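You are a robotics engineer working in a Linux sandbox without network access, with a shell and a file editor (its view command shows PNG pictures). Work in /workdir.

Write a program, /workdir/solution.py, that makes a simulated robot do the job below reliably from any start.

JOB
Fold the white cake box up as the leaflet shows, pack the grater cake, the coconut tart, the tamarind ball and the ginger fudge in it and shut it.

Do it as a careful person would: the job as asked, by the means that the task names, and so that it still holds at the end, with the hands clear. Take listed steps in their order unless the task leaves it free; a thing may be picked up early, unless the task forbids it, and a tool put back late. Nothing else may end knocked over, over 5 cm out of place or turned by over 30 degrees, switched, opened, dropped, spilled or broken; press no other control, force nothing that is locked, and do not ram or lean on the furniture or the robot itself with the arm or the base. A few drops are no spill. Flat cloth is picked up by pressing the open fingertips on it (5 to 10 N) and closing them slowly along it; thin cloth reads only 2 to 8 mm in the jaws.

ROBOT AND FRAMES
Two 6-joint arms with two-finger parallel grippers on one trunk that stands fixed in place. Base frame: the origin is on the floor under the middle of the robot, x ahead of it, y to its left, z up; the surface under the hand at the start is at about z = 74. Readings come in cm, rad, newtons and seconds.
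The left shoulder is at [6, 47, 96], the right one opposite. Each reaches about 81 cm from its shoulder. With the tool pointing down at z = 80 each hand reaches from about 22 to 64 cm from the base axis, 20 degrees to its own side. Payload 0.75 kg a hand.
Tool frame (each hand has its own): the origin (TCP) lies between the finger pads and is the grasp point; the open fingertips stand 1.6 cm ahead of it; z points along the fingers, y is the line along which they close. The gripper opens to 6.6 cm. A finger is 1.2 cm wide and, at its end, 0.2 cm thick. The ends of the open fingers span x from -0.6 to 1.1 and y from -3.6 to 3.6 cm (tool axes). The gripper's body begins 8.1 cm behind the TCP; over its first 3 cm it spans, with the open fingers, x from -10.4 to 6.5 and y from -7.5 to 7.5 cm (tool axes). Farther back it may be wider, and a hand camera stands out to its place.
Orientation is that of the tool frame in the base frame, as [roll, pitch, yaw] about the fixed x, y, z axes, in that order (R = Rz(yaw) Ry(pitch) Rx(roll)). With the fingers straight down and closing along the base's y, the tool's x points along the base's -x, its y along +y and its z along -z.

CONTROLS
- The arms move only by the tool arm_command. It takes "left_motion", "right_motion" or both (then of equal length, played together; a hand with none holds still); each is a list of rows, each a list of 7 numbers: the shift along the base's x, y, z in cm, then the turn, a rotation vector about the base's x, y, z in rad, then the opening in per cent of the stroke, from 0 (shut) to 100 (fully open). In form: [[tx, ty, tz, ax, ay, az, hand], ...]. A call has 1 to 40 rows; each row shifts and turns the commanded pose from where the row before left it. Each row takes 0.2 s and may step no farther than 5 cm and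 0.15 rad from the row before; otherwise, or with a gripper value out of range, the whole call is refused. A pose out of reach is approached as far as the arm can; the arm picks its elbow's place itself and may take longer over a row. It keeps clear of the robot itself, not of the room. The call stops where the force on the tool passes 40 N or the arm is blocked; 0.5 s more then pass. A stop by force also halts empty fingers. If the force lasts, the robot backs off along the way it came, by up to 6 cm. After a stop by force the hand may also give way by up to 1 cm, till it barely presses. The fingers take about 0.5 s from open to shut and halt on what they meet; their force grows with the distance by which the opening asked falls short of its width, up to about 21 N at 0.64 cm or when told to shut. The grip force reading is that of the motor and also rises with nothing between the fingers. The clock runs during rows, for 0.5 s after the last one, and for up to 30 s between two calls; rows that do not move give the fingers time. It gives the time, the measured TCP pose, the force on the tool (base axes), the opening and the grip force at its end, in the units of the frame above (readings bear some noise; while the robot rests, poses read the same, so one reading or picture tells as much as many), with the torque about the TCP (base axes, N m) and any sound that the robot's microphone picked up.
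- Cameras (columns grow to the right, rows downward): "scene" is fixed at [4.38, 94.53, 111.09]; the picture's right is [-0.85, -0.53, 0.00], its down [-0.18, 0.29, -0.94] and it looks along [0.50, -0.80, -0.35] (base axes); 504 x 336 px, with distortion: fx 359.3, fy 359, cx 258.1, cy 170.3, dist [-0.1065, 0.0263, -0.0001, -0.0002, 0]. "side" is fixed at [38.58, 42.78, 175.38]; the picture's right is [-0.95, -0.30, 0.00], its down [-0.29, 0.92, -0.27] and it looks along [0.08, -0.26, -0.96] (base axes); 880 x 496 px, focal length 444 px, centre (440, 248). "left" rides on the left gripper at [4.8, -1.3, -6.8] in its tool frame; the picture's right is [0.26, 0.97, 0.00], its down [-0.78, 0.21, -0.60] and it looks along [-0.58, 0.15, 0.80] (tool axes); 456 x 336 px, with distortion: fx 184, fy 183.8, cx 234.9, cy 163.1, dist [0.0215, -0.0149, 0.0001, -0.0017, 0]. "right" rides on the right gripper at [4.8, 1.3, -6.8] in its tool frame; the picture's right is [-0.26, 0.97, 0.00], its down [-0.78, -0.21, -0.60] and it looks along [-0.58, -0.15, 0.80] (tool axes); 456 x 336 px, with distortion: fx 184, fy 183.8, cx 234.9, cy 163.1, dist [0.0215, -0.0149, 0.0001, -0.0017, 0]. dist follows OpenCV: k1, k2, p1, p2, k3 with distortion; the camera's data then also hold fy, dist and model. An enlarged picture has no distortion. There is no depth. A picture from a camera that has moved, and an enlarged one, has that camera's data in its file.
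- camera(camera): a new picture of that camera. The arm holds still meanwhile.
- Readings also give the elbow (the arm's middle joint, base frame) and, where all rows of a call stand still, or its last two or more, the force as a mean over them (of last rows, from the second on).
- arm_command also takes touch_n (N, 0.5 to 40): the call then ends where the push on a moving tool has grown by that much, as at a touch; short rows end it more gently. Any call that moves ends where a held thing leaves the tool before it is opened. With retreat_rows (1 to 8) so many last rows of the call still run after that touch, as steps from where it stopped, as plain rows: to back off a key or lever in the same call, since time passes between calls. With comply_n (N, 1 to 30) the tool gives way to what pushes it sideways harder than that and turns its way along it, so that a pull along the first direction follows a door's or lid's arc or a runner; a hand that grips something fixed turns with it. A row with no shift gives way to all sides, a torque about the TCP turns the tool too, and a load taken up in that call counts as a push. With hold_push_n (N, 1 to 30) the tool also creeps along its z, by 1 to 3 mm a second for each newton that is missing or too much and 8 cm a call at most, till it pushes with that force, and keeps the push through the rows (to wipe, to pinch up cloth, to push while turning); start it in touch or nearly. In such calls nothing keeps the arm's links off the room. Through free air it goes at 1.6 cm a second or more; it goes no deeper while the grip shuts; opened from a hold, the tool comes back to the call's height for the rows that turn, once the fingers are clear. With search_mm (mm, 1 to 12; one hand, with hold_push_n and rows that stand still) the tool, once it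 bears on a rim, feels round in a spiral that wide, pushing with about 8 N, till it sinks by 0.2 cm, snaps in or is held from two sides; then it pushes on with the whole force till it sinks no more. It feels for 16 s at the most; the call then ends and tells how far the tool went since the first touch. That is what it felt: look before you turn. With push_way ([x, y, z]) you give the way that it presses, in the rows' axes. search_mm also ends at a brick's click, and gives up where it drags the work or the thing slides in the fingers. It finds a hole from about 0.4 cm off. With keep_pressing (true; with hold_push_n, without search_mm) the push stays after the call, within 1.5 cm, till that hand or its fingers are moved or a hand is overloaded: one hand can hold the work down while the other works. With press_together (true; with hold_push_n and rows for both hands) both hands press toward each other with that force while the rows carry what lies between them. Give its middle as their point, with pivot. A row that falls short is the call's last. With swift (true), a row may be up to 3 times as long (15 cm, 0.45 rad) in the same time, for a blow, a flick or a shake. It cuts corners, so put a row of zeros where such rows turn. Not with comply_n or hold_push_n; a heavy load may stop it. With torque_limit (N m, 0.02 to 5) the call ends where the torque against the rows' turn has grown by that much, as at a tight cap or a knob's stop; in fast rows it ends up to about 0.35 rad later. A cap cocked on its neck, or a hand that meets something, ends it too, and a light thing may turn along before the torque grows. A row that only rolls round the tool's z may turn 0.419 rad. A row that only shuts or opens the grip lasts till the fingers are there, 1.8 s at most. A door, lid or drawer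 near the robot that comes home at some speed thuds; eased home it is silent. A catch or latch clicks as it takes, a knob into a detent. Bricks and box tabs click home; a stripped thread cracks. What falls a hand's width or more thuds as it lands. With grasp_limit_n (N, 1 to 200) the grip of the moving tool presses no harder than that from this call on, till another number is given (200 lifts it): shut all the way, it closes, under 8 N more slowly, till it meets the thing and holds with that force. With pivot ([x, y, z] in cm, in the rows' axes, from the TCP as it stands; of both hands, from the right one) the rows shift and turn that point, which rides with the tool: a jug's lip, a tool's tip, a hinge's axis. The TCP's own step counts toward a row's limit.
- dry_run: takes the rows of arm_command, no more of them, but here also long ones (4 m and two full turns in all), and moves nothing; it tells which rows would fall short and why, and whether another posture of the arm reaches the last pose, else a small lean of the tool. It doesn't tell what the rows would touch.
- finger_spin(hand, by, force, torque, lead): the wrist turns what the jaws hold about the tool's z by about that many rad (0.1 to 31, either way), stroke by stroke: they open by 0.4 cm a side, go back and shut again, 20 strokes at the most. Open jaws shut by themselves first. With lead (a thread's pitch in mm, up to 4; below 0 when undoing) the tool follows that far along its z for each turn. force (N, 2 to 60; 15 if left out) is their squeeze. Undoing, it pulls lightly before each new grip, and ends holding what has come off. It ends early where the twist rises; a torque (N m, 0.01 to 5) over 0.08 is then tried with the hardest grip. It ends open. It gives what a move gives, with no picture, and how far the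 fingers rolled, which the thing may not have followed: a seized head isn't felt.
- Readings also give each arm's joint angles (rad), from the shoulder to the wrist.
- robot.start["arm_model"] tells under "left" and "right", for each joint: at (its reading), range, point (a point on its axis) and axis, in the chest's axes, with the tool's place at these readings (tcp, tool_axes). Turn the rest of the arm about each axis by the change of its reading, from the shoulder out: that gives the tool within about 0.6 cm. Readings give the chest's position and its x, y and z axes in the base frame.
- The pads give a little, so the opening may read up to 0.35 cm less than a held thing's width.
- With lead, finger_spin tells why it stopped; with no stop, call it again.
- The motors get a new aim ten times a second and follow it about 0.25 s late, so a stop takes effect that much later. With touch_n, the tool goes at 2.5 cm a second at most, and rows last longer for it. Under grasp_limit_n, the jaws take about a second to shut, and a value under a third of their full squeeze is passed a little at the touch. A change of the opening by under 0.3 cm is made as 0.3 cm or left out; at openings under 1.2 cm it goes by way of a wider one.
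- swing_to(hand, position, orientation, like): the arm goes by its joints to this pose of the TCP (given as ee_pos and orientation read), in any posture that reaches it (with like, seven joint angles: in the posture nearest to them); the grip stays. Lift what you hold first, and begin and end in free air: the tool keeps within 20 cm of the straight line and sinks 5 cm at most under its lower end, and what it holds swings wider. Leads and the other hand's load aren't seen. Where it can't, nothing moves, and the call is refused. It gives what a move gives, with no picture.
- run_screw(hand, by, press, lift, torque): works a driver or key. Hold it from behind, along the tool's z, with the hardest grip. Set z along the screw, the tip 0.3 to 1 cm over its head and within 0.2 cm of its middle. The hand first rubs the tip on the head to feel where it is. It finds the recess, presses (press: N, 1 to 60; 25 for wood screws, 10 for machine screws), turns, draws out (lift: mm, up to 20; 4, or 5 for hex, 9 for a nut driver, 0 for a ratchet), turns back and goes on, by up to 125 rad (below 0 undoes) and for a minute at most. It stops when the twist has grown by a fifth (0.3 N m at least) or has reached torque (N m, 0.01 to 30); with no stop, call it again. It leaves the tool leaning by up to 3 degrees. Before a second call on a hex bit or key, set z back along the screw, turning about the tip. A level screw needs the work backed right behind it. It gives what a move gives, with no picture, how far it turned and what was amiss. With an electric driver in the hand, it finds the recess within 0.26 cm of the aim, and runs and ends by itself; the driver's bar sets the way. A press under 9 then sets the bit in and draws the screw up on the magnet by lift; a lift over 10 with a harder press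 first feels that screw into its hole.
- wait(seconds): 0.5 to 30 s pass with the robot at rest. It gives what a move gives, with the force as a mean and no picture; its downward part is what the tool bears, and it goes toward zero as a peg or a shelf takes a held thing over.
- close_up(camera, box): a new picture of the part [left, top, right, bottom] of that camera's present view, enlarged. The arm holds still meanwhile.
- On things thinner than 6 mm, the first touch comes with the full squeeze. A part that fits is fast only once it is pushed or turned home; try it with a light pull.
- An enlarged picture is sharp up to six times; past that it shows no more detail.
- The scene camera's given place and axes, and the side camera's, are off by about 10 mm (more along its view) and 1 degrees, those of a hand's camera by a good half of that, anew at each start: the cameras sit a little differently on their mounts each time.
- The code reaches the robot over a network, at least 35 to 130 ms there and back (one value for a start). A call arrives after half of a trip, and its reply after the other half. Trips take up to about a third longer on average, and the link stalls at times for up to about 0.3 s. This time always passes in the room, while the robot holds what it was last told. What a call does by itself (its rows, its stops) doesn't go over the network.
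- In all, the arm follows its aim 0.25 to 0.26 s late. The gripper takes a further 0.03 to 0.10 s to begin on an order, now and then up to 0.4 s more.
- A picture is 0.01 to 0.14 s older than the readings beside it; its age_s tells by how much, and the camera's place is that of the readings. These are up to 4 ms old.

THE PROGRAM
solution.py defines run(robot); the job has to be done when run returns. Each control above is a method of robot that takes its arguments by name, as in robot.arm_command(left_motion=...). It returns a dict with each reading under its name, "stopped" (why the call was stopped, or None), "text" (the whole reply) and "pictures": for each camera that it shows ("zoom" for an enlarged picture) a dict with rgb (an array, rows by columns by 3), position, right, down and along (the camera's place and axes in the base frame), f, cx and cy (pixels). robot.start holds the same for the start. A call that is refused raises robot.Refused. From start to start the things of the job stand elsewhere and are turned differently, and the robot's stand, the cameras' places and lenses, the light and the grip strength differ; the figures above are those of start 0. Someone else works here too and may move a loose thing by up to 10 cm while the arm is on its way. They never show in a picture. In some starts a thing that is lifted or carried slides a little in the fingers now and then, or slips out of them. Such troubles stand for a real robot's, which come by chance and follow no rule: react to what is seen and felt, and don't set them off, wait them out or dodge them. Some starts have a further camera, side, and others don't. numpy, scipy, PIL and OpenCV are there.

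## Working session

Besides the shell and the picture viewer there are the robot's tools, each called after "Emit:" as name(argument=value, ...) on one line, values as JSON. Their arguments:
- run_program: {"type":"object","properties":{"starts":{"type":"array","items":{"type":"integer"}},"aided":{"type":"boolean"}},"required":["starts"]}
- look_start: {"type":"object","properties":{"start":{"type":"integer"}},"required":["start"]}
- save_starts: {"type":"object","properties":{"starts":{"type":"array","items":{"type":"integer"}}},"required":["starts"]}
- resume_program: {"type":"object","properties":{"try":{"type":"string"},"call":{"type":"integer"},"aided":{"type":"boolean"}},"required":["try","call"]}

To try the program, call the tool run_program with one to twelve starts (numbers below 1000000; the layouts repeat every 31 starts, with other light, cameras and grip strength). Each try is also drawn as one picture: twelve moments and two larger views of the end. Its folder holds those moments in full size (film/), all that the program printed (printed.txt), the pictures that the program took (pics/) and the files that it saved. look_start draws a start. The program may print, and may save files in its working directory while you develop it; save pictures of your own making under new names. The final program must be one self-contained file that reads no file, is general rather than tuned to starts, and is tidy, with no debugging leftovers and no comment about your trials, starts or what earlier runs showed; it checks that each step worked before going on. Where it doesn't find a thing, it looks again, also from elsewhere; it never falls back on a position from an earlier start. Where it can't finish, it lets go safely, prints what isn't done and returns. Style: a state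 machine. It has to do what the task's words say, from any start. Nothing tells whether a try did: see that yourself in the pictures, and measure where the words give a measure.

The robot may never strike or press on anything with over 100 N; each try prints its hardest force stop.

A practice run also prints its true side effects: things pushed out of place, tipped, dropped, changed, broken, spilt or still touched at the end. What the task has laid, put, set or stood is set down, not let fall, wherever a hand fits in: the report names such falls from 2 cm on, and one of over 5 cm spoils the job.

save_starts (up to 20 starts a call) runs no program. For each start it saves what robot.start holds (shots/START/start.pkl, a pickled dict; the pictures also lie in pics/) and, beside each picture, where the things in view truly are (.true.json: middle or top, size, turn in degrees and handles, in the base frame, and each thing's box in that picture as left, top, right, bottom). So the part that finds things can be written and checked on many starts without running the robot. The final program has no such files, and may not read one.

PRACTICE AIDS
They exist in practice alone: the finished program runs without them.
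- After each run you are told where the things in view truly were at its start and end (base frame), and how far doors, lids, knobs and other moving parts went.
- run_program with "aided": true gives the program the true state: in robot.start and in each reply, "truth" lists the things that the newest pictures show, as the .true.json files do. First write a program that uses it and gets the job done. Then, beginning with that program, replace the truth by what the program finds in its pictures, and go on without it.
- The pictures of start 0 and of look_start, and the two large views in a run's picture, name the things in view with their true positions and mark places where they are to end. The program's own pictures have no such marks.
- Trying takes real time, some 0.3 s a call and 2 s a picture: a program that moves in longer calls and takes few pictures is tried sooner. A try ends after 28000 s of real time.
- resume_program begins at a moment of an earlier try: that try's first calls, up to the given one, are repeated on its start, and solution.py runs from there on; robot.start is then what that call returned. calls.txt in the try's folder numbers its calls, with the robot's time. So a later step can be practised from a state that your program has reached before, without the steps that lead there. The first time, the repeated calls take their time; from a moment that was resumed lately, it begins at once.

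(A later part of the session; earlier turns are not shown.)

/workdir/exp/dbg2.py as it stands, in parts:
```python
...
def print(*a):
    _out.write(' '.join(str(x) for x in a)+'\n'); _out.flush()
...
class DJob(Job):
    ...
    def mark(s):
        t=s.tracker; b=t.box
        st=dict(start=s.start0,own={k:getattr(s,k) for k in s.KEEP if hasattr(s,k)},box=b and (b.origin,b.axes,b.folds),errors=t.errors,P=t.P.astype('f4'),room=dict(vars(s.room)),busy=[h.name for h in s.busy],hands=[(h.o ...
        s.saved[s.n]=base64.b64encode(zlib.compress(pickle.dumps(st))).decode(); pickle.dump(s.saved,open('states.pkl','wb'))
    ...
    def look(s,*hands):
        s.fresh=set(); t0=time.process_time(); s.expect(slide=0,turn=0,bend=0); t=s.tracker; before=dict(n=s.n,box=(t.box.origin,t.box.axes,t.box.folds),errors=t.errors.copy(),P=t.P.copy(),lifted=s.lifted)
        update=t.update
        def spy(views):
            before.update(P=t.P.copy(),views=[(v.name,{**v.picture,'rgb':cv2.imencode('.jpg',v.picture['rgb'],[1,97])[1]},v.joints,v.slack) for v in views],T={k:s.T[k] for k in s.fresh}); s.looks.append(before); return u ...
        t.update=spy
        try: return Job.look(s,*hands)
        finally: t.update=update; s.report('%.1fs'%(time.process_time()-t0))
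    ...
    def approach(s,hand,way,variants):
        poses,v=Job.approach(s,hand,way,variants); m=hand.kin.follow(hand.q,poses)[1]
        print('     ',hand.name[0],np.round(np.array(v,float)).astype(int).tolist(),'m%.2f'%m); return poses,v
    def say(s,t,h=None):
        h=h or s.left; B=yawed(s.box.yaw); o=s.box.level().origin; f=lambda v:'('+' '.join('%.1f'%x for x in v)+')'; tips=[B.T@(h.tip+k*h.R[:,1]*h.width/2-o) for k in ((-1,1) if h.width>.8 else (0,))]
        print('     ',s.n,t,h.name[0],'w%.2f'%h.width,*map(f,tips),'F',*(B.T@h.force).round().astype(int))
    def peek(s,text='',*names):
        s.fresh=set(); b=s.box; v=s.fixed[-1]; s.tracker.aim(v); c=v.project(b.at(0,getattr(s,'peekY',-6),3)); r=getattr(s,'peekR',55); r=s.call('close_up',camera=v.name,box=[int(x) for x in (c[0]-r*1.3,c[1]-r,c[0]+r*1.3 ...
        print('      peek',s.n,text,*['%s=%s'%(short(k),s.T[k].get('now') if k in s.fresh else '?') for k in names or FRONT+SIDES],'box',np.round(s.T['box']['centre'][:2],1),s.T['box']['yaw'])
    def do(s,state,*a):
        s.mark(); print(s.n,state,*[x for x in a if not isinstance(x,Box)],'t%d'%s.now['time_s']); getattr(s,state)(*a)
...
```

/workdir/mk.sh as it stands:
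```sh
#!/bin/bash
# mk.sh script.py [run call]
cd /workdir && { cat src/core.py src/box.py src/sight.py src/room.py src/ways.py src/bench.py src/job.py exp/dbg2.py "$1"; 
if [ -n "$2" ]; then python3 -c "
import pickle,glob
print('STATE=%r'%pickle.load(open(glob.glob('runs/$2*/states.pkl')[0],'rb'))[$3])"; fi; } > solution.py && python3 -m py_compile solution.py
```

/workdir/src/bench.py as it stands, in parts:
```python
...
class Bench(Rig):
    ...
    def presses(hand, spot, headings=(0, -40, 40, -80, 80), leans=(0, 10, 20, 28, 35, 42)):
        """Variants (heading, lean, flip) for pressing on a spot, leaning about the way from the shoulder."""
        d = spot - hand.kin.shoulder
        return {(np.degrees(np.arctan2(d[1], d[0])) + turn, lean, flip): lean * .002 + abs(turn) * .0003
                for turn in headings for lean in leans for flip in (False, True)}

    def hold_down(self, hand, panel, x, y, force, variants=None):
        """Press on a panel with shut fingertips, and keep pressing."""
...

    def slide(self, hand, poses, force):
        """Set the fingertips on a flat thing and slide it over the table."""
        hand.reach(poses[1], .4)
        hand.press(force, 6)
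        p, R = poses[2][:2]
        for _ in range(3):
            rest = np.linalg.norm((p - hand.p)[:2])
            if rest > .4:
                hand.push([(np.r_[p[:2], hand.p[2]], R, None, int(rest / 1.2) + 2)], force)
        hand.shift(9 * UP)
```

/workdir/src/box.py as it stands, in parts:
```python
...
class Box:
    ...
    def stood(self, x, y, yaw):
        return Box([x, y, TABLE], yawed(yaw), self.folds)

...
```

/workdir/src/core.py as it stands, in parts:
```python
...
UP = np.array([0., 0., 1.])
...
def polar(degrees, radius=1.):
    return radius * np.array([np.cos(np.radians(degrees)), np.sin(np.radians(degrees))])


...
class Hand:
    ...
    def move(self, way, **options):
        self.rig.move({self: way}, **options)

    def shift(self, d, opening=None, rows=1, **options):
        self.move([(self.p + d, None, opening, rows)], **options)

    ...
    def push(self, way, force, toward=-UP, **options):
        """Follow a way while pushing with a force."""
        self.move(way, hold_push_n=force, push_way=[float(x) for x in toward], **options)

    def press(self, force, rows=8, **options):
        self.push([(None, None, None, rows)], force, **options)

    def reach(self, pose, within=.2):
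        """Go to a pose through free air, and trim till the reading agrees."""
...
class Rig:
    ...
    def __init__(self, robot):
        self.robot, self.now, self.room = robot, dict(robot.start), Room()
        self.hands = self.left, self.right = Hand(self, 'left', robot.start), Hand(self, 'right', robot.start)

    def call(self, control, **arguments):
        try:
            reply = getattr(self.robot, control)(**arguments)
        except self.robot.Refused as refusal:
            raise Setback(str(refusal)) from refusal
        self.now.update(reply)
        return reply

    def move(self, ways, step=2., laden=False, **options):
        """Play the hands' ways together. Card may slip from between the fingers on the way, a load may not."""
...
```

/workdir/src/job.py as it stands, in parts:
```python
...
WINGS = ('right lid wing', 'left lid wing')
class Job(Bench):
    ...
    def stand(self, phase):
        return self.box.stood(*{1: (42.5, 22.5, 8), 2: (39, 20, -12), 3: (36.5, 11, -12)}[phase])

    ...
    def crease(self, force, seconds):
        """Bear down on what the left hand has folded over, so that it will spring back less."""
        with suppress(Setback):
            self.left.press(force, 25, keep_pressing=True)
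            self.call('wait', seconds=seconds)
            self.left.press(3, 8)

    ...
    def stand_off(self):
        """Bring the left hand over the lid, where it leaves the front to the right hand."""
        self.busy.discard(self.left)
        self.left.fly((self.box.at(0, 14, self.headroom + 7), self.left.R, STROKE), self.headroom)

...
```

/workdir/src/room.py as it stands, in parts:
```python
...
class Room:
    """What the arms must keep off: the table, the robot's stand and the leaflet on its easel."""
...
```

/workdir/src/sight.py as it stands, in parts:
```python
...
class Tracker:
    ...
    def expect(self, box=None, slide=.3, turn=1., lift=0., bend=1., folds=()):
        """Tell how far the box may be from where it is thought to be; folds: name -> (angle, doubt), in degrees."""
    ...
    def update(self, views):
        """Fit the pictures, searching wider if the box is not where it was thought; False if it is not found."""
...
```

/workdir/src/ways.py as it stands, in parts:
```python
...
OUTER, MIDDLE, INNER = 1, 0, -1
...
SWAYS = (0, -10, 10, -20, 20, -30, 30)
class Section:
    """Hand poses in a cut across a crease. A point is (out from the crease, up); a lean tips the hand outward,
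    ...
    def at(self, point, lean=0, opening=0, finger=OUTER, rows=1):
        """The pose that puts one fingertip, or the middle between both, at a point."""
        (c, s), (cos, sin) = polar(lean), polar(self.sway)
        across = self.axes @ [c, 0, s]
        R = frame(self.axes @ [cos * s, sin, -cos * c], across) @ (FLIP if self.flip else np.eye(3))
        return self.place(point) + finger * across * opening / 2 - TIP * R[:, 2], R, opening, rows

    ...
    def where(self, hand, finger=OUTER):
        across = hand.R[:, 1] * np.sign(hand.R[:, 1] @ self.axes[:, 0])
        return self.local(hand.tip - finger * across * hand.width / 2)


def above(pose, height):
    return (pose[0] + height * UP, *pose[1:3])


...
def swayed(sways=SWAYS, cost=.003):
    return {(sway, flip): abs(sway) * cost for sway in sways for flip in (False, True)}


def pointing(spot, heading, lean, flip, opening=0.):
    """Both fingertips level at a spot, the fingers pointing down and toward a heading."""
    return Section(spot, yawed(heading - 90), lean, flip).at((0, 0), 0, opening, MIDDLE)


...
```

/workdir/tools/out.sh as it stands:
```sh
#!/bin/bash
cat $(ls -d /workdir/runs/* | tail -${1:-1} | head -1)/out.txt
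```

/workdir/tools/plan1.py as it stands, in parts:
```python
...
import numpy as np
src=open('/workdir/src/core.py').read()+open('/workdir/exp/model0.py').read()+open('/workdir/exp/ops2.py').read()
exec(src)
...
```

```bash
cd /workdir; cat >> src/ways.py <<'E'


def hand_over_way(cut, pinched):
    """From the pinch on the rolled-over inner wall: the outer finger keeps it down while the other comes out from under it."""
    hinge = pinched - polar(154, 2.8)
    return [cut.at(hinge + polar(angle, 2.8) + [0, .4], lean, opening, OUTER, 3) for angle, lean, opening in
            ((163, -50, 1.2), (170, -30, 3), (176, -10, 4.2), (180, 14, 4.2), (180, 14, 0), (180, 0, 0))]


def tuck_way(cut, out):
    """The inner finger stays on the inner wall, the outer one steps over the front wall, and both go down astride."""
    way = [cut.at((out, z), lean, opening, INNER, 3) for z, lean, opening in ((5.6, -32, 0), (5.6, -32, 5.5), (5.5, -15, 5.5), (5.5, 8, 5.5))]
    return way + [cut.at((.2, z), lean, opening, OUTER, 5) for z, lean, opening in ((4.4, 8, 3.6), (3.9, 5, 2.9), (3.2, 0, 2.5), (2.4, 0, 3), (1, 0, 3))]


def rock_way(cut, leans):
    """Shut on the doubled front wall and rock, which lifts the tabs over the base and then pulls them into their slots."""
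    return [(*cut.at((.25, 1), lean, 1.)[:2], 0, 6) for lean in leans]
E
cat >> src/job.py <<'E'

    def roll_front(self):
        """Raise the front wall, roll its top and the inner wall over the ears and click the tabs home."""
        left = self.left
        poses, variant = self.approach(left, roll_way, swayed(SWAYS[:5]))
        left.reach(poses[1], .3)
        left.move(poses[2:5])
        left.push(poses[5:], 4)
        self.busy, cut = {left}, Section(*self.box.crease('front wall'), *variant)
        left.move(hand_over_way(cut, cut.where(left, MIDDLE)))
        self.expect(self.box.stood(*self.box.at(0, 1.9)[:2], self.box.yaw), slide=1, turn=3,
                    folds={'front wall': (78, 8), 'wall top': (62, 10), 'inner wall': (35, 15)})
        self.look()
        cut = Section(*self.box.crease('front wall'), *variant)
        left.move(tuck_way(cut, cut.where(left, INNER)[0]))
        self.peek('low')
        self.clicks = 0
        for _ in range(3):
            left.move(rock_way(cut, (0, 11)))
            self.peek('+')
            left.push(rock_way(cut, (0, -14)), 6)
            self.peek('-')
            if self.clicks >= 2:
                break
        left.move([(None, None, 3.5, 3), (left.p + 8 * UP, None, None, 3)])
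        self.busy.clear()
        self.expect(slide=.7, turn=2, folds={'front wall': (88, 15), 'wall top': (82, 8), 'inner wall': (95, 25)})
        self.look()
E
python3 - <<'E'
s=open('/workdir/src/core.py').read()
s=s.replace("        self.now.update(reply)\n","        self.now.update(reply)\n        self.clicks += sum(line.count('click') for line in reply['text'].splitlines() if line.startswith('heard'))\n")
s=s.replace("self.robot, self.now, self.room = robot, dict(robot.start), Room()","self.robot, self.now, self.room, self.clicks = robot, dict(robot.start), Room(), 0")
open('/workdir/src/core.py','w').write(s)
E
cat > exp/s6.py <<'E'
def script(j):
    left=j.left; j.peekY=-7; j.peekR=45
    j.verbose='l'; j.do('roll_front'); j.peek('free'); j.mark(); print(j.clicks)
    for x in (0,):
        j.hold_down(left,'base',x,-8.2,3,{(j.box.yaw-90,0,f):0 for f in (False,True)}) if 0 else None
        p=pointing(j.box.at(x,-8.25,5.3),j.box.yaw-90,0,False)
        left.reach(above(p,3)); left.reach(above(p,1)); left.press(15,10); j.peek('pressed'); left.shift(6*UP); j.peek('free')
E
./mk.sh exp/s6.py 152 365
```

```text
(no output)
```

Emit:
resume_program(try="152_start0", call=365, aided=true)

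```text
start 0: the program ran to its end; ended at 518 s after 14 calls; force stops 1, the hardest at 40 N; side effects: sweet box front is still touched; sweet box inner is still touched; picture: runs/154_start0/film.png
truly, at the start (base frame, cm): white cake box middle [41.0, 19.8, 74.1], turned 17.0 degrees; grater cake middle [45.0, -8.2, 75.5], turned -69.0 degrees; white cake box inside top [41.0, 19.9, 74.3], turned 17.0 degrees; coconut tart middle [47.3, -15.9, 75.4], turned -73.0 degrees; tamarind ball middle [53.0, -5.7, 75.7], turned -73.0 degrees; ginger fudge middle [55.4, -13.4, 75.4], turned 7.0 degrees; white cake box left side middle [30.9, 16.7, 74.1], turned to 0.0 degrees (shut 90.0, open 0.0); white cake box left front ear middle [34.1, 5.9, 74.1], turned to -0.0 degrees (shut 90.0, open 0.0); white cake box front wall middle [44.2, 9.1, 74.1], turned to -0.0 degrees (shut 90.0, open 0.0); white cake box wall top middle [45.0, 6.4, 74.1], turned to -0.0 degrees (shut 90.0, open 0.0); white cake box left back ear middle [27.7, 27.3, 74.1], turned to 0.0 degrees (shut 90.0, open 0.0); cooling tray middle [50.2, -10.8, 74.6], turned -73.0 degrees; white cake box inner wall middle [45.8, 3.8, 74.1], turned to 0.0 degrees (shut 90.0, open 0.0); white cake box back wall middle [37.9, 30.4, 74.1], turned to -0.0 degrees (shut 90.0, open 0.0); white cake box right side middle [51.2, 22.8, 74.1], turned to 0.0 degrees (shut 90.0, open 0.0); white cake box right front ear middle [54.4, 12.0, 74.1], turned to -0.0 degrees (shut 90.0, open 0.0)
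truly, at the end (base frame, cm): white cake box middle [40.3, 22.2, 74.1], turned -12.0 degrees; grater cake middle [45.0, -8.2, 75.5], turned -69.0 degrees; white cake box inside top [40.4, 22.4, 74.3], turned -12.0 degrees; coconut tart middle [47.3, -15.9, 75.4], turned -73.0 degrees; tamarind ball middle [53.0, -5.7, 75.7], turned -73.0 degrees; ginger fudge middle [55.4, -13.4, 75.4], turned 7.0 degrees; white cake box wall top middle [38.5, 13.3, 79.1], turned to 76.2 degrees (shut 90.0, open 0.0); white cake box inner wall middle [39.0, 15.8, 78.4], turned to 44.0 degrees (shut 90.0, open 0.0); white cake box front wall middle [38.5, 13.4, 76.6], turned to 80.9 degrees (shut 90.0, open 0.0); white cake box right front ear middle [43.8, 13.0, 76.6], turned to 89.0 degrees (shut 90.0, open 0.0); white cake box right side middle [48.3, 20.6, 76.6], turned to 89.6 degrees (shut 90.0, open 0.0); white cake box left side middle [32.4, 23.9, 76.6], turned to 89.6 degrees (shut 90.0, open 0.0); white cake box right back ear middle [47.4, 29.3, 76.6], turned to 88.6 degrees (shut 90.0, open 0.0); white cake box left back ear middle [36.8, 31.6, 76.6], turned to 86.5 degrees (shut 90.0, open 0.0); white cake box back wall middle [42.6, 33.1, 74.4], turned to 5.4 degrees (shut 90.0, open 0.0); cooling tray middle [50.2, -10.8, 74.6], turned -73.0 degrees
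truly, parts that move: white cake box left side turns from 90 (shut) to 0 (open) degrees: 0 at the start, 0 to 92 on the way, 89.6 at the end; white cake box left front ear turns from 90 (shut) to 0 (open) degrees: -0 at the start, -12.4 to 158.7 on the way, 89.1 at the end; white cake box front wall turns from 90 (shut) to 0 (open) degrees: -0 at the start, -0.4 to 90.8 on the way, 80.9 at the end; white cake box wall top turns from 90 (shut) to 0 (open) degrees: -0 at the start, -0 to 76.2 on the way, 76.2 at the end; white cake box left back ear turns from 90 (shut) to 0 (open) degrees: 0 at the start, 0 to 86.7 on the way, 86.5 at the end; white cake box inner wall turns from 90 (shut) to 0 (open) degrees: 0 at the start, 0 to 44 on the way, 44 at the end; white cake box back wall turns from 90 (shut) to 0 (open) degrees: -0 at the start, -0 to 8.4 on the way, 5.4 at the end; white cake box right side turns from 90 (shut) to 0 (open) degrees: 0 at the start, 0 to 91.3 on the way, 89.6 at the end
```

```bash
cd /workdir; tools/out.sh | cut -c1-130
```

```text
365 roll_front t491
      366  l w5.00 (0.0 -18.4 11.5) (0.1 -13.8 13.5) F -15 19 -2
   369 0.84 0.8s (39.1 20.7 -11) d[-0.4 -0.3  0.1] -0 fwall=49/46 inner=1/12 bwall=9/? lid=9/? Lside=88/88 Lfear=91/88 Lbear=87/87
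      370  l w5.00 (0.1 -19.1 12.4) (0.1 -14.4 14.2) F -3 3 -5
      l [0, 0] m0.28
      371  l w5.00 (-0.2 -15.8 5.9) (-0.2 -11.2 7.8) F 13 -16 -2
      372  l w5.00 (0.1 -16.2 5.8) (0.1 -11.5 7.7) F -13 13 1
      373  l w0.20 (-0.1 -10.1 8.6) F 11 -10 -2
      374  l w0.20 (-0.1 -4.6 6.8) F -9 -1 7
      375  l w0.00 (0.7 -4.0 5.9) F 10 -7 0
   378 0.86 1.4s (39.8 22.4 -12) d[-0.4 -0.3  0.1] 0 fwall=81/76 top=57/64 inner=36/32
      379  l w2.92 (0.5 -10.0 4.7) (0.5 -7.1 4.6) F -1 1 1
EXC 379 _front
    left.move(tuck_way(cut, cut.where(left, INNER)[0]))
    ~~~~~~~~~^^^^^^^^^^^^^^^^^^^^^^^^^^^^^^^^^^^^^^^^^^
  File "solution.py", line 206, in move
    self.rig.move({self: way}, **options)
    ~~~~~~~~~~~~~^^^^^^^^^^^^^^^^^^^^^^^^
  File "solution.py", line 279, in move
    raise Setback(reply['stopped'])
<run_path>.Setback: stopped in row 39 (left hand): the force on the tool passed its limit at 40 N (the readings are from after the

END 379
```

```bash
cd /workdir; python3 - <<'E'
s=open('/workdir/src/ways.py').read()
s=s.replace("(5.5, -15, 5.5), (5.5, 8, 5.5))]","(5.5, -15, 5.5), (5.5, 18, 5.5))]")
s=s.replace("((4.4, 8, 3.6), (3.9, 5, 2.9), (3.2, 0, 2.5), (2.4, 0, 3), (1, 0, 3))","((3.7, 22, 3.6), (3.4, 14, 3), (2.9, 4, 2.6), (2.2, 0, 3), (1, 0, 3))")
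open('/workdir/src/ways.py','w').write(s)
s=open('/workdir/src/job.py').read()
s=s.replace("""        left.move(tuck_way(cut, cut.where(left, INNER)[0]))
""","""        poses = tuck_way(cut, cut.where(left, INNER)[0])
        for part in (poses[:4], poses[4:5], poses[5:7], poses[7:]):
            left.move(part)
            self.peek()
""")
open('/workdir/src/job.py','w').write(s)
E
./mk.sh exp/s6.py 152 365
```

```text
(no output)
```

Emit:
resume_program(try="152_start0", call=365, aided=true)

```text
start 0: the program ran to its end; ended at 540 s after 37 calls; force stops 0; side effects: none; picture: runs/155_start0/film.png
truly, at the start (base frame, cm): white cake box middle [41.0, 19.8, 74.1], turned 17.0 degrees; grater cake middle [45.0, -8.2, 75.5], turned -69.0 degrees; white cake box inside top [41.0, 19.9, 74.3], turned 17.0 degrees; coconut tart middle [47.3, -15.9, 75.4], turned -73.0 degrees; tamarind ball middle [53.0, -5.7, 75.7], turned -73.0 degrees; ginger fudge middle [55.4, -13.4, 75.4], turned 7.0 degrees; white cake box left side middle [30.9, 16.7, 74.1], turned to 0.0 degrees (shut 90.0, open 0.0); white cake box left front ear middle [34.1, 5.9, 74.1], turned to -0.0 degrees (shut 90.0, open 0.0); white cake box front wall middle [44.2, 9.1, 74.1], turned to -0.0 degrees (shut 90.0, open 0.0); white cake box wall top middle [45.0, 6.4, 74.1], turned to -0.0 degrees (shut 90.0, open 0.0); white cake box left back ear middle [27.7, 27.3, 74.1], turned to 0.0 degrees (shut 90.0, open 0.0); cooling tray middle [50.2, -10.8, 74.6], turned -73.0 degrees; white cake box inner wall middle [45.8, 3.8, 74.1], turned to 0.0 degrees (shut 90.0, open 0.0); white cake box back wall middle [37.9, 30.4, 74.1], turned to -0.0 degrees (shut 90.0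, open 0.0); white cake box right side middle [51.2, 22.8, 74.1], turned to 0.0 degrees (shut 90.0, open 0.0); white cake box right front ear middle [54.4, 12.0, 74.1], turned to -0.0 degrees (shut 90.0, open 0.0)
truly, at the end (base frame, cm): white cake box middle [40.3, 23.1, 74.1], turned -11.0 degrees; grater cake middle [45.0, -8.2, 75.5], turned -69.0 degrees; white cake box inside top [40.4, 23.3, 74.3], turned -11.0 degrees; coconut tart middle [47.3, -15.9, 75.4], turned -73.0 degrees; tamarind ball middle [53.0, -5.7, 75.7], turned -73.0 degrees; ginger fudge middle [55.4, -13.4, 75.4], turned 7.0 degrees; white cake box wall top middle [38.7, 14.9, 79.1], turned to 88.4 degrees (shut 90.0, open 0.0); white cake box inner wall middle [38.8, 15.3, 76.7], turned to 90.7 degrees (shut 90.0, open 0.0); white cake box front wall middle [38.6, 14.6, 76.6], turned to 89.4 degrees (shut 90.0, open 0.0); white cake box left front ear middle [33.6, 16.0, 76.6], turned to 89.6 degrees (shut 90.0, open 0.0); white cake box right front ear middle [43.8, 13.9, 76.6], turned to 89.6 degrees (shut 90.0, open 0.0); white cake box left side middle [32.3, 24.7, 76.6], turned to 89.9 degrees (shut 90.0, open 0.0); white cake box right side middle [48.3, 21.5, 76.6], turned to 89.8 degrees (shut 90.0, open 0.0); white cake box left back ear middle [36.7, 32.5, 76.6], turned to 86.4 degrees (shut 90.0, open 0.0); white cake box right back ear middle [47.3, 30.3, 76.6], turned to 88.5 degrees (shut 90.0, open 0.0); white cake box back wall middle [42.5, 34.0, 74.5], turned to 8.6 degrees (shut 90.0, open 0.0)
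truly, parts that move: white cake box left side turns from 90 (shut) to 0 (open) degrees: 0 at the start, 0 to 90.1 on the way, 89.9 at the end; white cake box left front ear turns from 90 (shut) to 0 (open) degrees: -0 at the start, -0 to 90.1 on the way, 89.6 at the end; white cake box front wall turns from 90 (shut) to 0 (open) degrees: -0 at the start, -0 to 90.5 on the way, 89.4 at the end; white cake box wall top turns from 90 (shut) to 0 (open) degrees: -0 at the start, -0 to 97.4 on the way, 88.4 at the end; white cake box left back ear turns from 90 (shut) to 0 (open) degrees: 0 at the start, 0 to 86.7 on the way, 86.4 at the end; white cake box inner wall turns from 90 (shut) to 0 (open) degrees: 0 at the start, 0 to 107.4 on the way, 90.7 at the end; white cake box back wall turns from 90 (shut) to 0 (open) degrees: -0 at the start, -0 to 8.9 on the way, 8.6 at the end; white cake box right side turns from 90 (shut) to 0 (open) degrees: 0 at the start, 0 to 90.1 on the way, 89.8 at the end
```

```bash
cd /workdir; tools/out.sh | tail -n +11 | cut -c1-130
```

```text
      378  l w5.47 (0.0 -11.5 3.7) (0.0 -6.3 5.4) F -9 8 3
      peek 379  fwall=76.5 top=75.0 inner=28.0 Rside=87.7 Lside=88.3 box [40.2 23.1] -12.0
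      380  l w3.67 (-0.1 -9.0 3.6) (-0.1 -5.5 5.0) F 4 -3 6
      peek 381  fwall=86.3 top=74.9 inner=26.6 Rside=87.9 Lside=88.2 box [40.1 23.3] -12.0
      382  l w2.55 (-0.0 -8.9 3.4) (-0.0 -6.3 3.5) F 3 -4 4
      peek 383  fwall=88.1 top=97.0 inner=36.8 Rside=90.1 Lside=90.1 box [40.2 23.2] -12.0
      384  l w2.99 (-0.0 -9.0 1.3) (-0.0 -6.0 1.2) F 4 -4 8
      peek 385  fwall=88.6 top=97.4 inner=55.1 Rside=90.1 Lside=90.1 box [40.1 23.1] -12.0
      peek 386 low fwall=88.6 top=97.4 inner=55.1 Rside=90.1 Lside=90.1 box [40.1 23.1] -12.0
      387  l w1.05 (0.2 -8.9 1.1) (0.2 -7.8 1.3) F -8 8 7
      peek 388 + fwall=89.7 top=69.9 inner=107.4 Rside=89.8 Lside=89.9 box [40.2 23.1] -11.0
      389  l w1.46 (0.3 -9.3 1.0) (0.3 -7.9 0.7) F 9 -6 8
  ! 389 heard: click, click
      peek 390 - fwall=90.5 top=79.8 inner=100.6 Rside=89.8 Lside=89.9 box [40.3 23.2] -11.0
      391  l w3.50 (-0.1 -10.0 7.8) (-0.2 -6.6 6.9) F -2 1 -7
   394 0.89 1.9s (39.7 23.0 -12) d[-0.5 -0.2  0. ] -1 fwall=90/90 top=86/80 inner=108/99
      peek 395 free fwall=89.5 top=79.9 inner=99.1 Rside=89.8 Lside=89.9 box [40.2 23.2] -11.0
2
      396  l w0.00 (-0.1 -8.2 8.4) F -11 7 0
      397  l w0.00 (-0.0 -8.3 8.1) F 11 -9 -4
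      398  l w0.00 (-0.1 -8.2 6.4) F 3 -2 4
      399  l w0.00 (0.2 -8.4 5.2) F -1 0 17
      peek 400 pressed fwall=89.4 top=88.2 inner=91.0 Rside=89.8 Lside=89.9 box [40.3 23.1] -11.0
      401  l w0.00 (0.1 -8.2 10.1) F -1 1 -6
      peek 402 free fwall=89.4 top=88.4 inner=90.7 Rside=89.8 Lside=89.9 box [40.3 23.1] -11.0
END 402
```

```bash
cd /workdir; cat tools/t6.py | head -30; python3 - <<'E'
import pickle,json,glob,numpy as np
R=pickle.load(open('view/rooms.pkl','rb')); print(type(R), list(R.items())[0] if isinstance(R,dict) else R[0])
E
```

```text
import sys; sys.path.insert(0,'/workdir/tools')
from v1 import *
L={}; o=[]
for s in range(31):
    st,T,tr,V=found(s); r=Room(); r.find_leaflet(list(V.values())); r.find_table(list(V.values())); r2=Room(); r2.find_table([V[c] for c in ('scene','left','right')])
    for t in pickle.load(open(f'shots/{s}/start.pkl','rb')).get('truth',[]): pass
    S={n:T[n] for n in SWEETS if n in T}; F=find_sweets(V['side'],r,74.4); c=np.median([f[1] for f in F.values()],0); p,yaw,fit=find_tray(list(V.values()),c,0,6,45)
    L[s]=dict(foot=r.foot,facing=r.facing,corner=r.corner,T=T,tray=p,tray_yaw=yaw,sweets=F)
    tt=T.get('cooling tray'); o.append('%d %s%s'%(s,r.corner,r2.corner-r.corner)) or ('%d %s%s n%d tray%s %d %.2f %s'%(s,r.corner,r2.corner-r.corner,len(F),p[:2].round(),yaw,fit,(np.round(p[:2]-tt['centre'][:2],1),round((yaw-tt['yaw']+45)%90-45)) if tt else ''))
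print('; '.join(o).replace('array','').replace('. ',' ').replace('  ',' '))
pickle.dump(L,open('view/rooms.pkl','wb'))
<class 'dict'> (0, {'foot': array([63.8, 35.7, 74. ]), 'facing': array([[ 0.98768834,  0.15643447,  0.        ],
       [-0.15643447,  0.98768834,  0.        ],
       [ 0.        ,  0.        ,  1.        ]]), 'corner': array([ 23., -32.]), 'T': {'box': {'name': 'white cake box', 'centre': [41.0, 19.8, 74.1], 'size': [16.3, 17.3, 0.3], 'yaw': 17.0, 'tilt': 0, 'foot_top_z': [74.0, 74.3], 'box': [371, -7, 480, 137]}, 'grater cake': {'name': 'grater cake', 'centre': [45.0, -8.2, 75.5], 'size': [4.2, 4.2, 2.2], 'yaw': -69.0, 'tilt': 0, 'foot_top_z': [74.4, 76.6], 'box': [247, 119, 279, 152]}, 'box inside': {'name': 'white cake box inside', 'top': [41.0, 19.9, 74.3], 'size': [13.6, 13.6], 'yaw': 17.0}, 'coconut tart': {'name': 'coconut tart', 'centre': [47.3, -15.9, 75.4], 'size': [5.1, 5.1, 2.1], 'yaw': -73.0, 'tilt': 0, 'foot_top_z': [74.4, 76.5], 'box': [212, 141, 239, 167]}, 'tamarind ball': {'name': 'tamarind ball', 'centre': [53.0, -5.7, 75.7], 'size': [3.3, 3.3, 2.6], 'yaw': -73.0, 'tilt': 0, 'foot_top_z': [74.4, 77.0], 'box': [273, 161, 289, 177]}, 'ginger fudge': {'name': 'ginger fudge', 'centre': [55.4, -13.4, 75.4], 'size': [5.0, 3.0, 2.0], 'yaw': 7.0, 'tilt': 0, 'foot_top_z': [74.4, 76.4], 'box': [236, 170, 256, 195]}, 'box left side': {'name': 'white cake box left side', 'centre': [30.9, 16.7, 74.1], 'moves': 'turns', 'axis': [-0.29, 0.96, 0.0], 'pivot': [33.2, 17.4, 74.1], 'now': 0.0, 'shut_open': [90.0, 0.0], 'box': [368, -19, 476, 54]}, 'box left front ear': {'name': 'white cake box left front ear', 'centre': [34.1, 5.9, 74.1], 'handles': [[35.7, 4.0, 74.1]], 'moves': 'turns', 'axis': [-0.96, -0.29, 0.0], 'pivot': [33.2, 8.7, 74.1], 'now': -0.0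, 'shut_open': [90.0, 0.0], 'box': [325, 13, 375, 70]}, 'box front wall': {'name': 'white cake box front wall', 'centre': [44.2, 9.1, 74.1], 'moves': 'turns', 'axis': [-0.96, -0.29, 0.0], 'pivot': [43.5, 11.5, 74.1], 'now': -0.0, 'shut_open': [90.0, 0.0], 'box': [336, 51, 384, 135]}, 'box wall top': {'name': 'white cake box wall top', 'centre': [45.0, 6.4, 74.1], 'moves': 'turns', 'axis': [-0.96, -0.29, 0.0], 'pivot': [44.9, 6.8, 74.1], 'now': -0.0, 'shut_open': [90.0, 0.0], 'box': [334, 72, 351, 130]}, 'box left back ear': {'name': 'white cake box left back ear', 'centre': [27.7, 27.3, 74.1], 'handles': [[28.1, 29.6, 74.1]], 'moves': 'turns', 'axis': [0.96, 0.29, 0.0], 'pivot': [28.4, 24.7, 74.1], 'now': 0.0, 'shut_open': [90.0, 0.0]}, 'cooling tray': {'name': 'cooling tray', 'centre': [50.2, -10.8, 74.6], 'size': [18.0, 19.0, 1.2], 'yaw': -73.0, 'tilt': 0, 'foot_top_z': [74.0, 75.2], 'box': [192, 97, 311, 203]}, 'box inner wall': {'name': 'white cake box inner wall', 'centre': [45.8, 3.8, 74.1], 'handles': [[46.3, 2.2, 74.1]], 'moves': 'turns', 'axis': [-0.96, -0.29, 0.0], 'pivot': [45.1, 6.1, 74.1], 'now': 0.0, 'shut_open': [90.0, 0.0], 'box': [304, 74, 347, 129]}, 'box back wall': {'name': 'white cake box back wall', 'centre': [37.9, 30.4, 74.1], 'moves': 'turns', 'axis': [0.96, 0.29, 0.0], 'pivot': [38.6, 28.0, 74.1], 'now': -0.0, 'shut_open': [90.0, 0.0]}, 'box right side': {'name': 'white cake box right side', 'centre': [51.2, 22.8, 74.1], 'moves': 'turns', 'axis': [0.29, -0.96, 0.0], 'pivot': [48.9, 22.1, 74.1], 'now': 0.0, 'shut_open': [90.0, 0.0], 'box': [395, 100, 480, 144]}, 'box right front ear': {'name': 'white cake box right front ear', 'centre': [54.4, 12.0, 74.1], 'handles': [[54.7, 9.7, 74.1]], 'moves': 'turns', 'axis': [-0.96, -0.29, 0.0], 'pivot': [53.7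, 14.8, 74.1], 'now': -0.0, 'shut_open': [90.0, 0.0]}}, 'tray': array([ 49.29825247, -10.58202779,  74.        ]), 'tray_yaw': np.float64(18.0), 'sweets': {'ginger fudge': (np.float64(0.861764705882353), array([ 54.22420002, -13.08726193,  74.4       ]), 12), 'coconut tart': (np.float64(0.9311377245508982), array([ 46.15024068, -15.31831882,  74.4       ]), 0), 'grater cake': (np.float64(0.9533678756476683), array([44.00414235, -8.07679364, 74.4       ]), 108), 'tamarind ball': (np.float64(0.7515923566878981), array([51.84626426, -5.47314256, 74.4       ]), 0)}})
```

```bash
cd /workdir; python3 - <<'E'
import pickle,numpy as np
R=pickle.load(open('view/rooms.pkl','rb'))
for s,L in R.items():
    T=L['T']; b=T['box']; t=L['tray']; S=[np.array(v[1][:2]) for v in L['sweets'].values()]
    dr=[np.linalg.norm(p-[6,-47]) for p in S]; dl=[np.linalg.norm(p-[6,47]) for p in S]
    print(s,'box %d %d %d'%(*b['centre'][:2],b['yaw']),'tray %d %d %d'%(*t[:2],L['tray_yaw']%90),'e %d %d'%tuple(L['corner']),'foot %d %d %d'%(*L['foot'][:2],np.degrees(np.arctan2(L['facing'][1,0],L['facing'][0,0]))),'R%d L%d'%(max(dr),max(dl)))
E
```

```text
0 box 41 19 17 tray 49 -10 18 e 23 -32 foot 63 35 -8 R61 L77
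1 box 51 27 15 tray 44 -6 54 e 30 -37 foot 74 15 4 R60 L70
2 box 37 20 -33 tray 49 -6 14 e 21 -31 foot 63 35 -11 R64 L75
3 box 51 30 -27 tray 49 -4 39 e 30 -22 foot 71 38 -16 R65 L72
4 box 47 29 -20 tray 55 -16 34 e 28 -32 foot 69 23 8 R62 L84
5 box 53 33 160 tray 57 -13 49 e 30 -32 foot 71 33 2 R66 L85
6 box 40 28 16 tray 47 -8 66 e 27 -31 foot 73 21 3 R61 L76
7 box 51 25 1 tray 49 -5 76 e 34 -22 foot 68 25 -3 R65 L74
8 box 41 30 4 tray 46 -2 23 e 29 -26 foot 68 33 3 R65 L68
9 box 46 28 -4 tray 45 -3 1 e 28 -22 foot 65 47 3 R63 L69
10 box 47 29 35 tray 42 -4 43 e 25 -34 foot 71 20 3 R155 L73
11 box 51 41 10 tray 47 -6 71 e 30 -22 foot 72 28 13 R62 L73
12 box 50 23 -4 tray 47 -7 10 e 30 -27 foot 70 21 -6 R62 L74
13 box 54 34 2 tray 44 -2 38 e 31 -27 foot 73 35 0 R64 L66
14 box 55 33 9 tray 48 -11 36 e 30 -28 foot 72 37 0 R60 L76
15 box 45 21 -8 tray 59 -12 72 e 29 -32 foot 70 28 0 R69 L85
16 box 51 31 -10 tray 44 -2 57 e 30 -27 foot 71 36 11 R63 L67
17 box 39 36 -8 tray 51 0 61 e 22 -31 foot 59 42 -8 R70 L70
18 box 52 35 -8 tray 49 -2 15 e 34 -22 foot 74 27 0 R68 L71
19 box 54 26 -25 tray 49 -6 66 e 30 -26 foot 77 30 -1 R64 L75
20 box 46 29 -17 tray 46 -10 39 e 26 -31 foot 64 30 -18 R58 L74
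21 box 47 34 -22 tray 49 1 70 e 30 -32 foot 71 38 -11 R70 L68
22 box 51 23 17 tray 54 -13 72 e 32 -32 foot 72 33 7 R64 L84
23 box 39 32 -6 tray 41 -2 0 e 24 -27 foot 65 24 2 R62 L65
24 box 40 26 -22 tray 52 -5 41 e 21 -32 foot 62 40 -14 R65 L73
25 box 36 28 -19 tray 45 -8 42 e 24 -27 foot 68 32 0 R59 L72
26 box 37 23 -13 tray 50 -11 9 e 20 -31 foot 60 29 14 R62 L78
27 box 47 32 6 tray 46 -5 85 e 30 -26 foot 65 40 -2 R63 L73
28 box 45 29 -19 tray 46 -5 69 e 30 -26 foot 69 27 -16 R61 L72
29 box 51 35 -6 tray 48 -10 22 e 28 -32 foot 73 19 9 R60 L76
30 box 40 25 -13 tray 45 -10 65 e 20 -32 foot 64 35 -5 R59 L76
```

```bash
cd /workdir; python3 - <<'E'
import re
s=open('/workdir/src/job.py').read()
s=re.sub(r" +self\.peek\(.*\n","",s)
s+='''
    def seat_front(self):
        """Press the rolled wall's top, so that its tabs sit fully in their slots."""
        self.hold_down(self.left, 'wall top', 0, -13.95, 15, self.presses(self.left, self.box.at(0, -8.3), leans=(0,),
                                                                          headings=()) or {(self.box.yaw - 90, 0, flip): 0 for flip in (False, True)})
'''
s=s[:s.index("\n    def seat_front")]
s=s.replace("""        self.busy.clear()
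        self.expect(slide=.7, turn=2, folds={'front wall': (88, 15), 'wall top': (82, 8), 'inner wall': (95, 25)})
        self.look()
""","""        self.busy.clear()
        self.expect(slide=.7, turn=2, folds={'front wall': (88, 15), 'wall top': (80, 4), 'inner wall': (99, 4)})
        self.look()

    def seat_front(self):
        \"\"\"Press on the rolled wall's top, so that its tabs sit fully in their slots.\"\"\"
        self.hold_down(self.left, 'wall top', 0, -13.95, 15, {(self.box.yaw - 90, 0, flip): 0 for flip in (False, True)})
        self.lift_off(self.left)
        self.expect(slide=.3, folds={'wall top': (88, 1), 'inner wall': (91, 1)})
""")
open('/workdir/src/job.py','w').write(s)
s=open('/workdir/src/bench.py').read()
s=s.replace("""    def slide(self""","""    def lift_off(self, hand, height=9):
        self.busy.discard(hand)
        hand.shift(height * UP)

    def slide(self""")
open('/workdir/src/bench.py','w').write(s)
E
cat > exp/s8.py <<'E'
def script(j):
    left=j.left; j.peekY=22; j.peekR=60
    j.expect(slide=.3, folds={'wall top': (88, 1), 'inner wall': (91, 1)})
    j.do('carry',j.stand(3)); j.stand_off()
    j.do('hold_down',j.right,'base',0,-1,11)
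    c=j.crease
    def crease(*a):
        j.say('before'); j.peek('',*WINGS,'lid flap'); c(*a); j.say('after'); j.peek('',*WINGS,'lid flap')
    j.crease=crease
    for name,alongs in (('right lid wing',(24,22)),('left lid wing',(24,22)),('lid flap',(0,-3,3))):
        j.do('turn_up',name,alongs,146,True)
E
./mk.sh exp/s8.py 155 402
```

```text
(no output)
```

Emit:
resume_program(try="155_start0", call=402, aided=true)

```text
start 0: the program ran to its end; ended at 589 s after 34 calls; force stops 1, the hardest at 48 N; side effects: sweet box is still touched; sweet box right dust is still touched; sweet box lid is still touched; picture: runs/156_start0/film.png
truly, at the start (base frame, cm): white cake box middle [41.0, 19.8, 74.1], turned 17.0 degrees; grater cake middle [45.0, -8.2, 75.5], turned -69.0 degrees; white cake box inside top [41.0, 19.9, 74.3], turned 17.0 degrees; coconut tart middle [47.3, -15.9, 75.4], turned -73.0 degrees; tamarind ball middle [53.0, -5.7, 75.7], turned -73.0 degrees; ginger fudge middle [55.4, -13.4, 75.4], turned 7.0 degrees; white cake box left side middle [30.9, 16.7, 74.1], turned to 0.0 degrees (shut 90.0, open 0.0); white cake box left front ear middle [34.1, 5.9, 74.1], turned to -0.0 degrees (shut 90.0, open 0.0); white cake box front wall middle [44.2, 9.1, 74.1], turned to -0.0 degrees (shut 90.0, open 0.0); white cake box wall top middle [45.0, 6.4, 74.1], turned to -0.0 degrees (shut 90.0, open 0.0); white cake box left back ear middle [27.7, 27.3, 74.1], turned to 0.0 degrees (shut 90.0, open 0.0); cooling tray middle [50.2, -10.8, 74.6], turned -73.0 degrees; white cake box inner wall middle [45.8, 3.8, 74.1], turned to 0.0 degrees (shut 90.0, open 0.0); white cake box back wall middle [37.9, 30.4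, 74.1], turned to -0.0 degrees (shut 90.0, open 0.0); white cake box right side middle [51.2, 22.8, 74.1], turned to 0.0 degrees (shut 90.0, open 0.0); white cake box right front ear middle [54.4, 12.0, 74.1], turned to -0.0 degrees (shut 90.0, open 0.0)
truly, at the end (base frame, cm): white cake box middle [37.3, 12.1, 74.3], turned -12.0 degrees; grater cake middle [45.0, -8.2, 75.5], turned -69.0 degrees; white cake box inside top [37.3, 12.3, 74.4], turned -12.0 degrees; coconut tart middle [47.3, -15.9, 75.4], turned -73.0 degrees; tamarind ball middle [53.0, -5.7, 75.7], turned -73.0 degrees; ginger fudge middle [55.4, -13.4, 75.4], turned 7.0 degrees; white cake box right lid wing middle [48.0, 32.4, 75.9], turned to 132.8 degrees (shut 90.0, open 0.0); white cake box inner wall middle [35.6, 4.3, 76.8], turned to 90.8 degrees (shut 90.0, open 0.0); white cake box lid middle [41.7, 33.3, 74.4], turned to -6.2 degrees (shut 90.0, open 0.0); white cake box front wall middle [35.4, 3.6, 76.7], turned to 89.4 degrees (shut 90.0, open 0.0); white cake box wall top middle [35.5, 3.9, 79.2], turned to 88.4 degrees (shut 90.0, open 0.0); white cake box right side middle [45.2, 10.4, 76.8], turned to 89.8 degrees (shut 90.0, open 0.0); white cake box right front ear middle [40.6, 2.9, 76.8], turned to 89.6 degrees (shut 90.0, open 0.0); white cake box left side middle [29.2, 13.8, 76.6], turned to 89.7 degrees (shut 90.0, open 0.0); white cake box left front ear middle [30.4, 5.0, 76.7], turned to 89.6 degrees (shut 90.0, open 0.0); white cake box lid flap middle [43.8, 43.3, 74.2], turned to 1.7 degrees (shut 90.0, open 0.0)
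truly, parts that move: white cake box left side turns from 90 (shut) to 0 (open) degrees: 0 at the start, 0 to 90.1 on the way, 89.7 at the end; white cake box left front ear turns from 90 (shut) to 0 (open) degrees: -0 at the start, -0 to 90.1 on the way, 89.6 at the end; white cake box front wall turns from 90 (shut) to 0 (open) degrees: -0 at the start, -0 to 90.5 on the way, 89.4 at the end; white cake box wall top turns from 90 (shut) to 0 (open) degrees: -0 at the start, -0 to 97.4 on the way, 88.4 at the end; white cake box left back ear turns from 90 (shut) to 0 (open) degrees: 0 at the start, 0 to 86.7 on the way, 86.4 at the end; white cake box inner wall turns from 90 (shut) to 0 (open) degrees: 0 at the start, 0 to 107.4 on the way, 90.8 at the end; white cake box back wall turns from 90 (shut) to 0 (open) degrees: -0 at the start, -0 to 8.9 on the way, 8.6 at the end; white cake box right side turns from 90 (shut) to 0 (open) degrees: 0 at the start, 0 to 90.1 on the way, 89.8 at the end
```

```bash
cd /workdir; tools/out.sh | cut -c1-150
```

```text
402 carry t540
   406 0.90 0.2s (39.9 22.9 -11) d[-0.4 -0.2  0. ] -0 fwall=89/89 top=87/88 inner=90/91 bwall=10/9 lid=10/? Lside=90/90 Lfear=91/90 Lbear=87/86 Rside=
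      l [3, 0, 0] m0.35
   414 0.92 0.2s (36.4 11.1 -11) d[-0.5 -0.2  0. ] -0
415 hold_down <<run_path>.Hand object at 0x7f3f35becf50> base 0 -1 11 t558
   420 0.89 0.3s (36.4 11.1 -11) d[-0.5 -0.2  0.1] -0
      r [62, 28, 1] m0.24
425 turn_up right lid wing (24, 22) 146 True t568
   430 0.89 0.3s (36.8 11.6 -11) d[-0.4 -0.2  0. ] -0
      l [24, 20, 20, 0] m0.16
EXC 436 (x) for x in toward], **options)
    ~~~~~~~~~^^^^^^^^^^^^^^^^^^^^^^^^^^^^^^^^^^^^^^^^^^^^^^^^^^^^^^^^^^^^^^^^^^^^^^^^
  File "solution.py", line 206, in move
    self.rig.move({self: way}, **options)
    ~~~~~~~~~~~~~^^^^^^^^^^^^^^^^^^^^^^^^
  File "solution.py", line 279, in move
    raise Setback(reply['stopped'])
<run_path>.Setback: stopped in row 12 (left hand): the force on the tool passed its limit at 48 N (the readings are from after the stop); the commande

END 436
```

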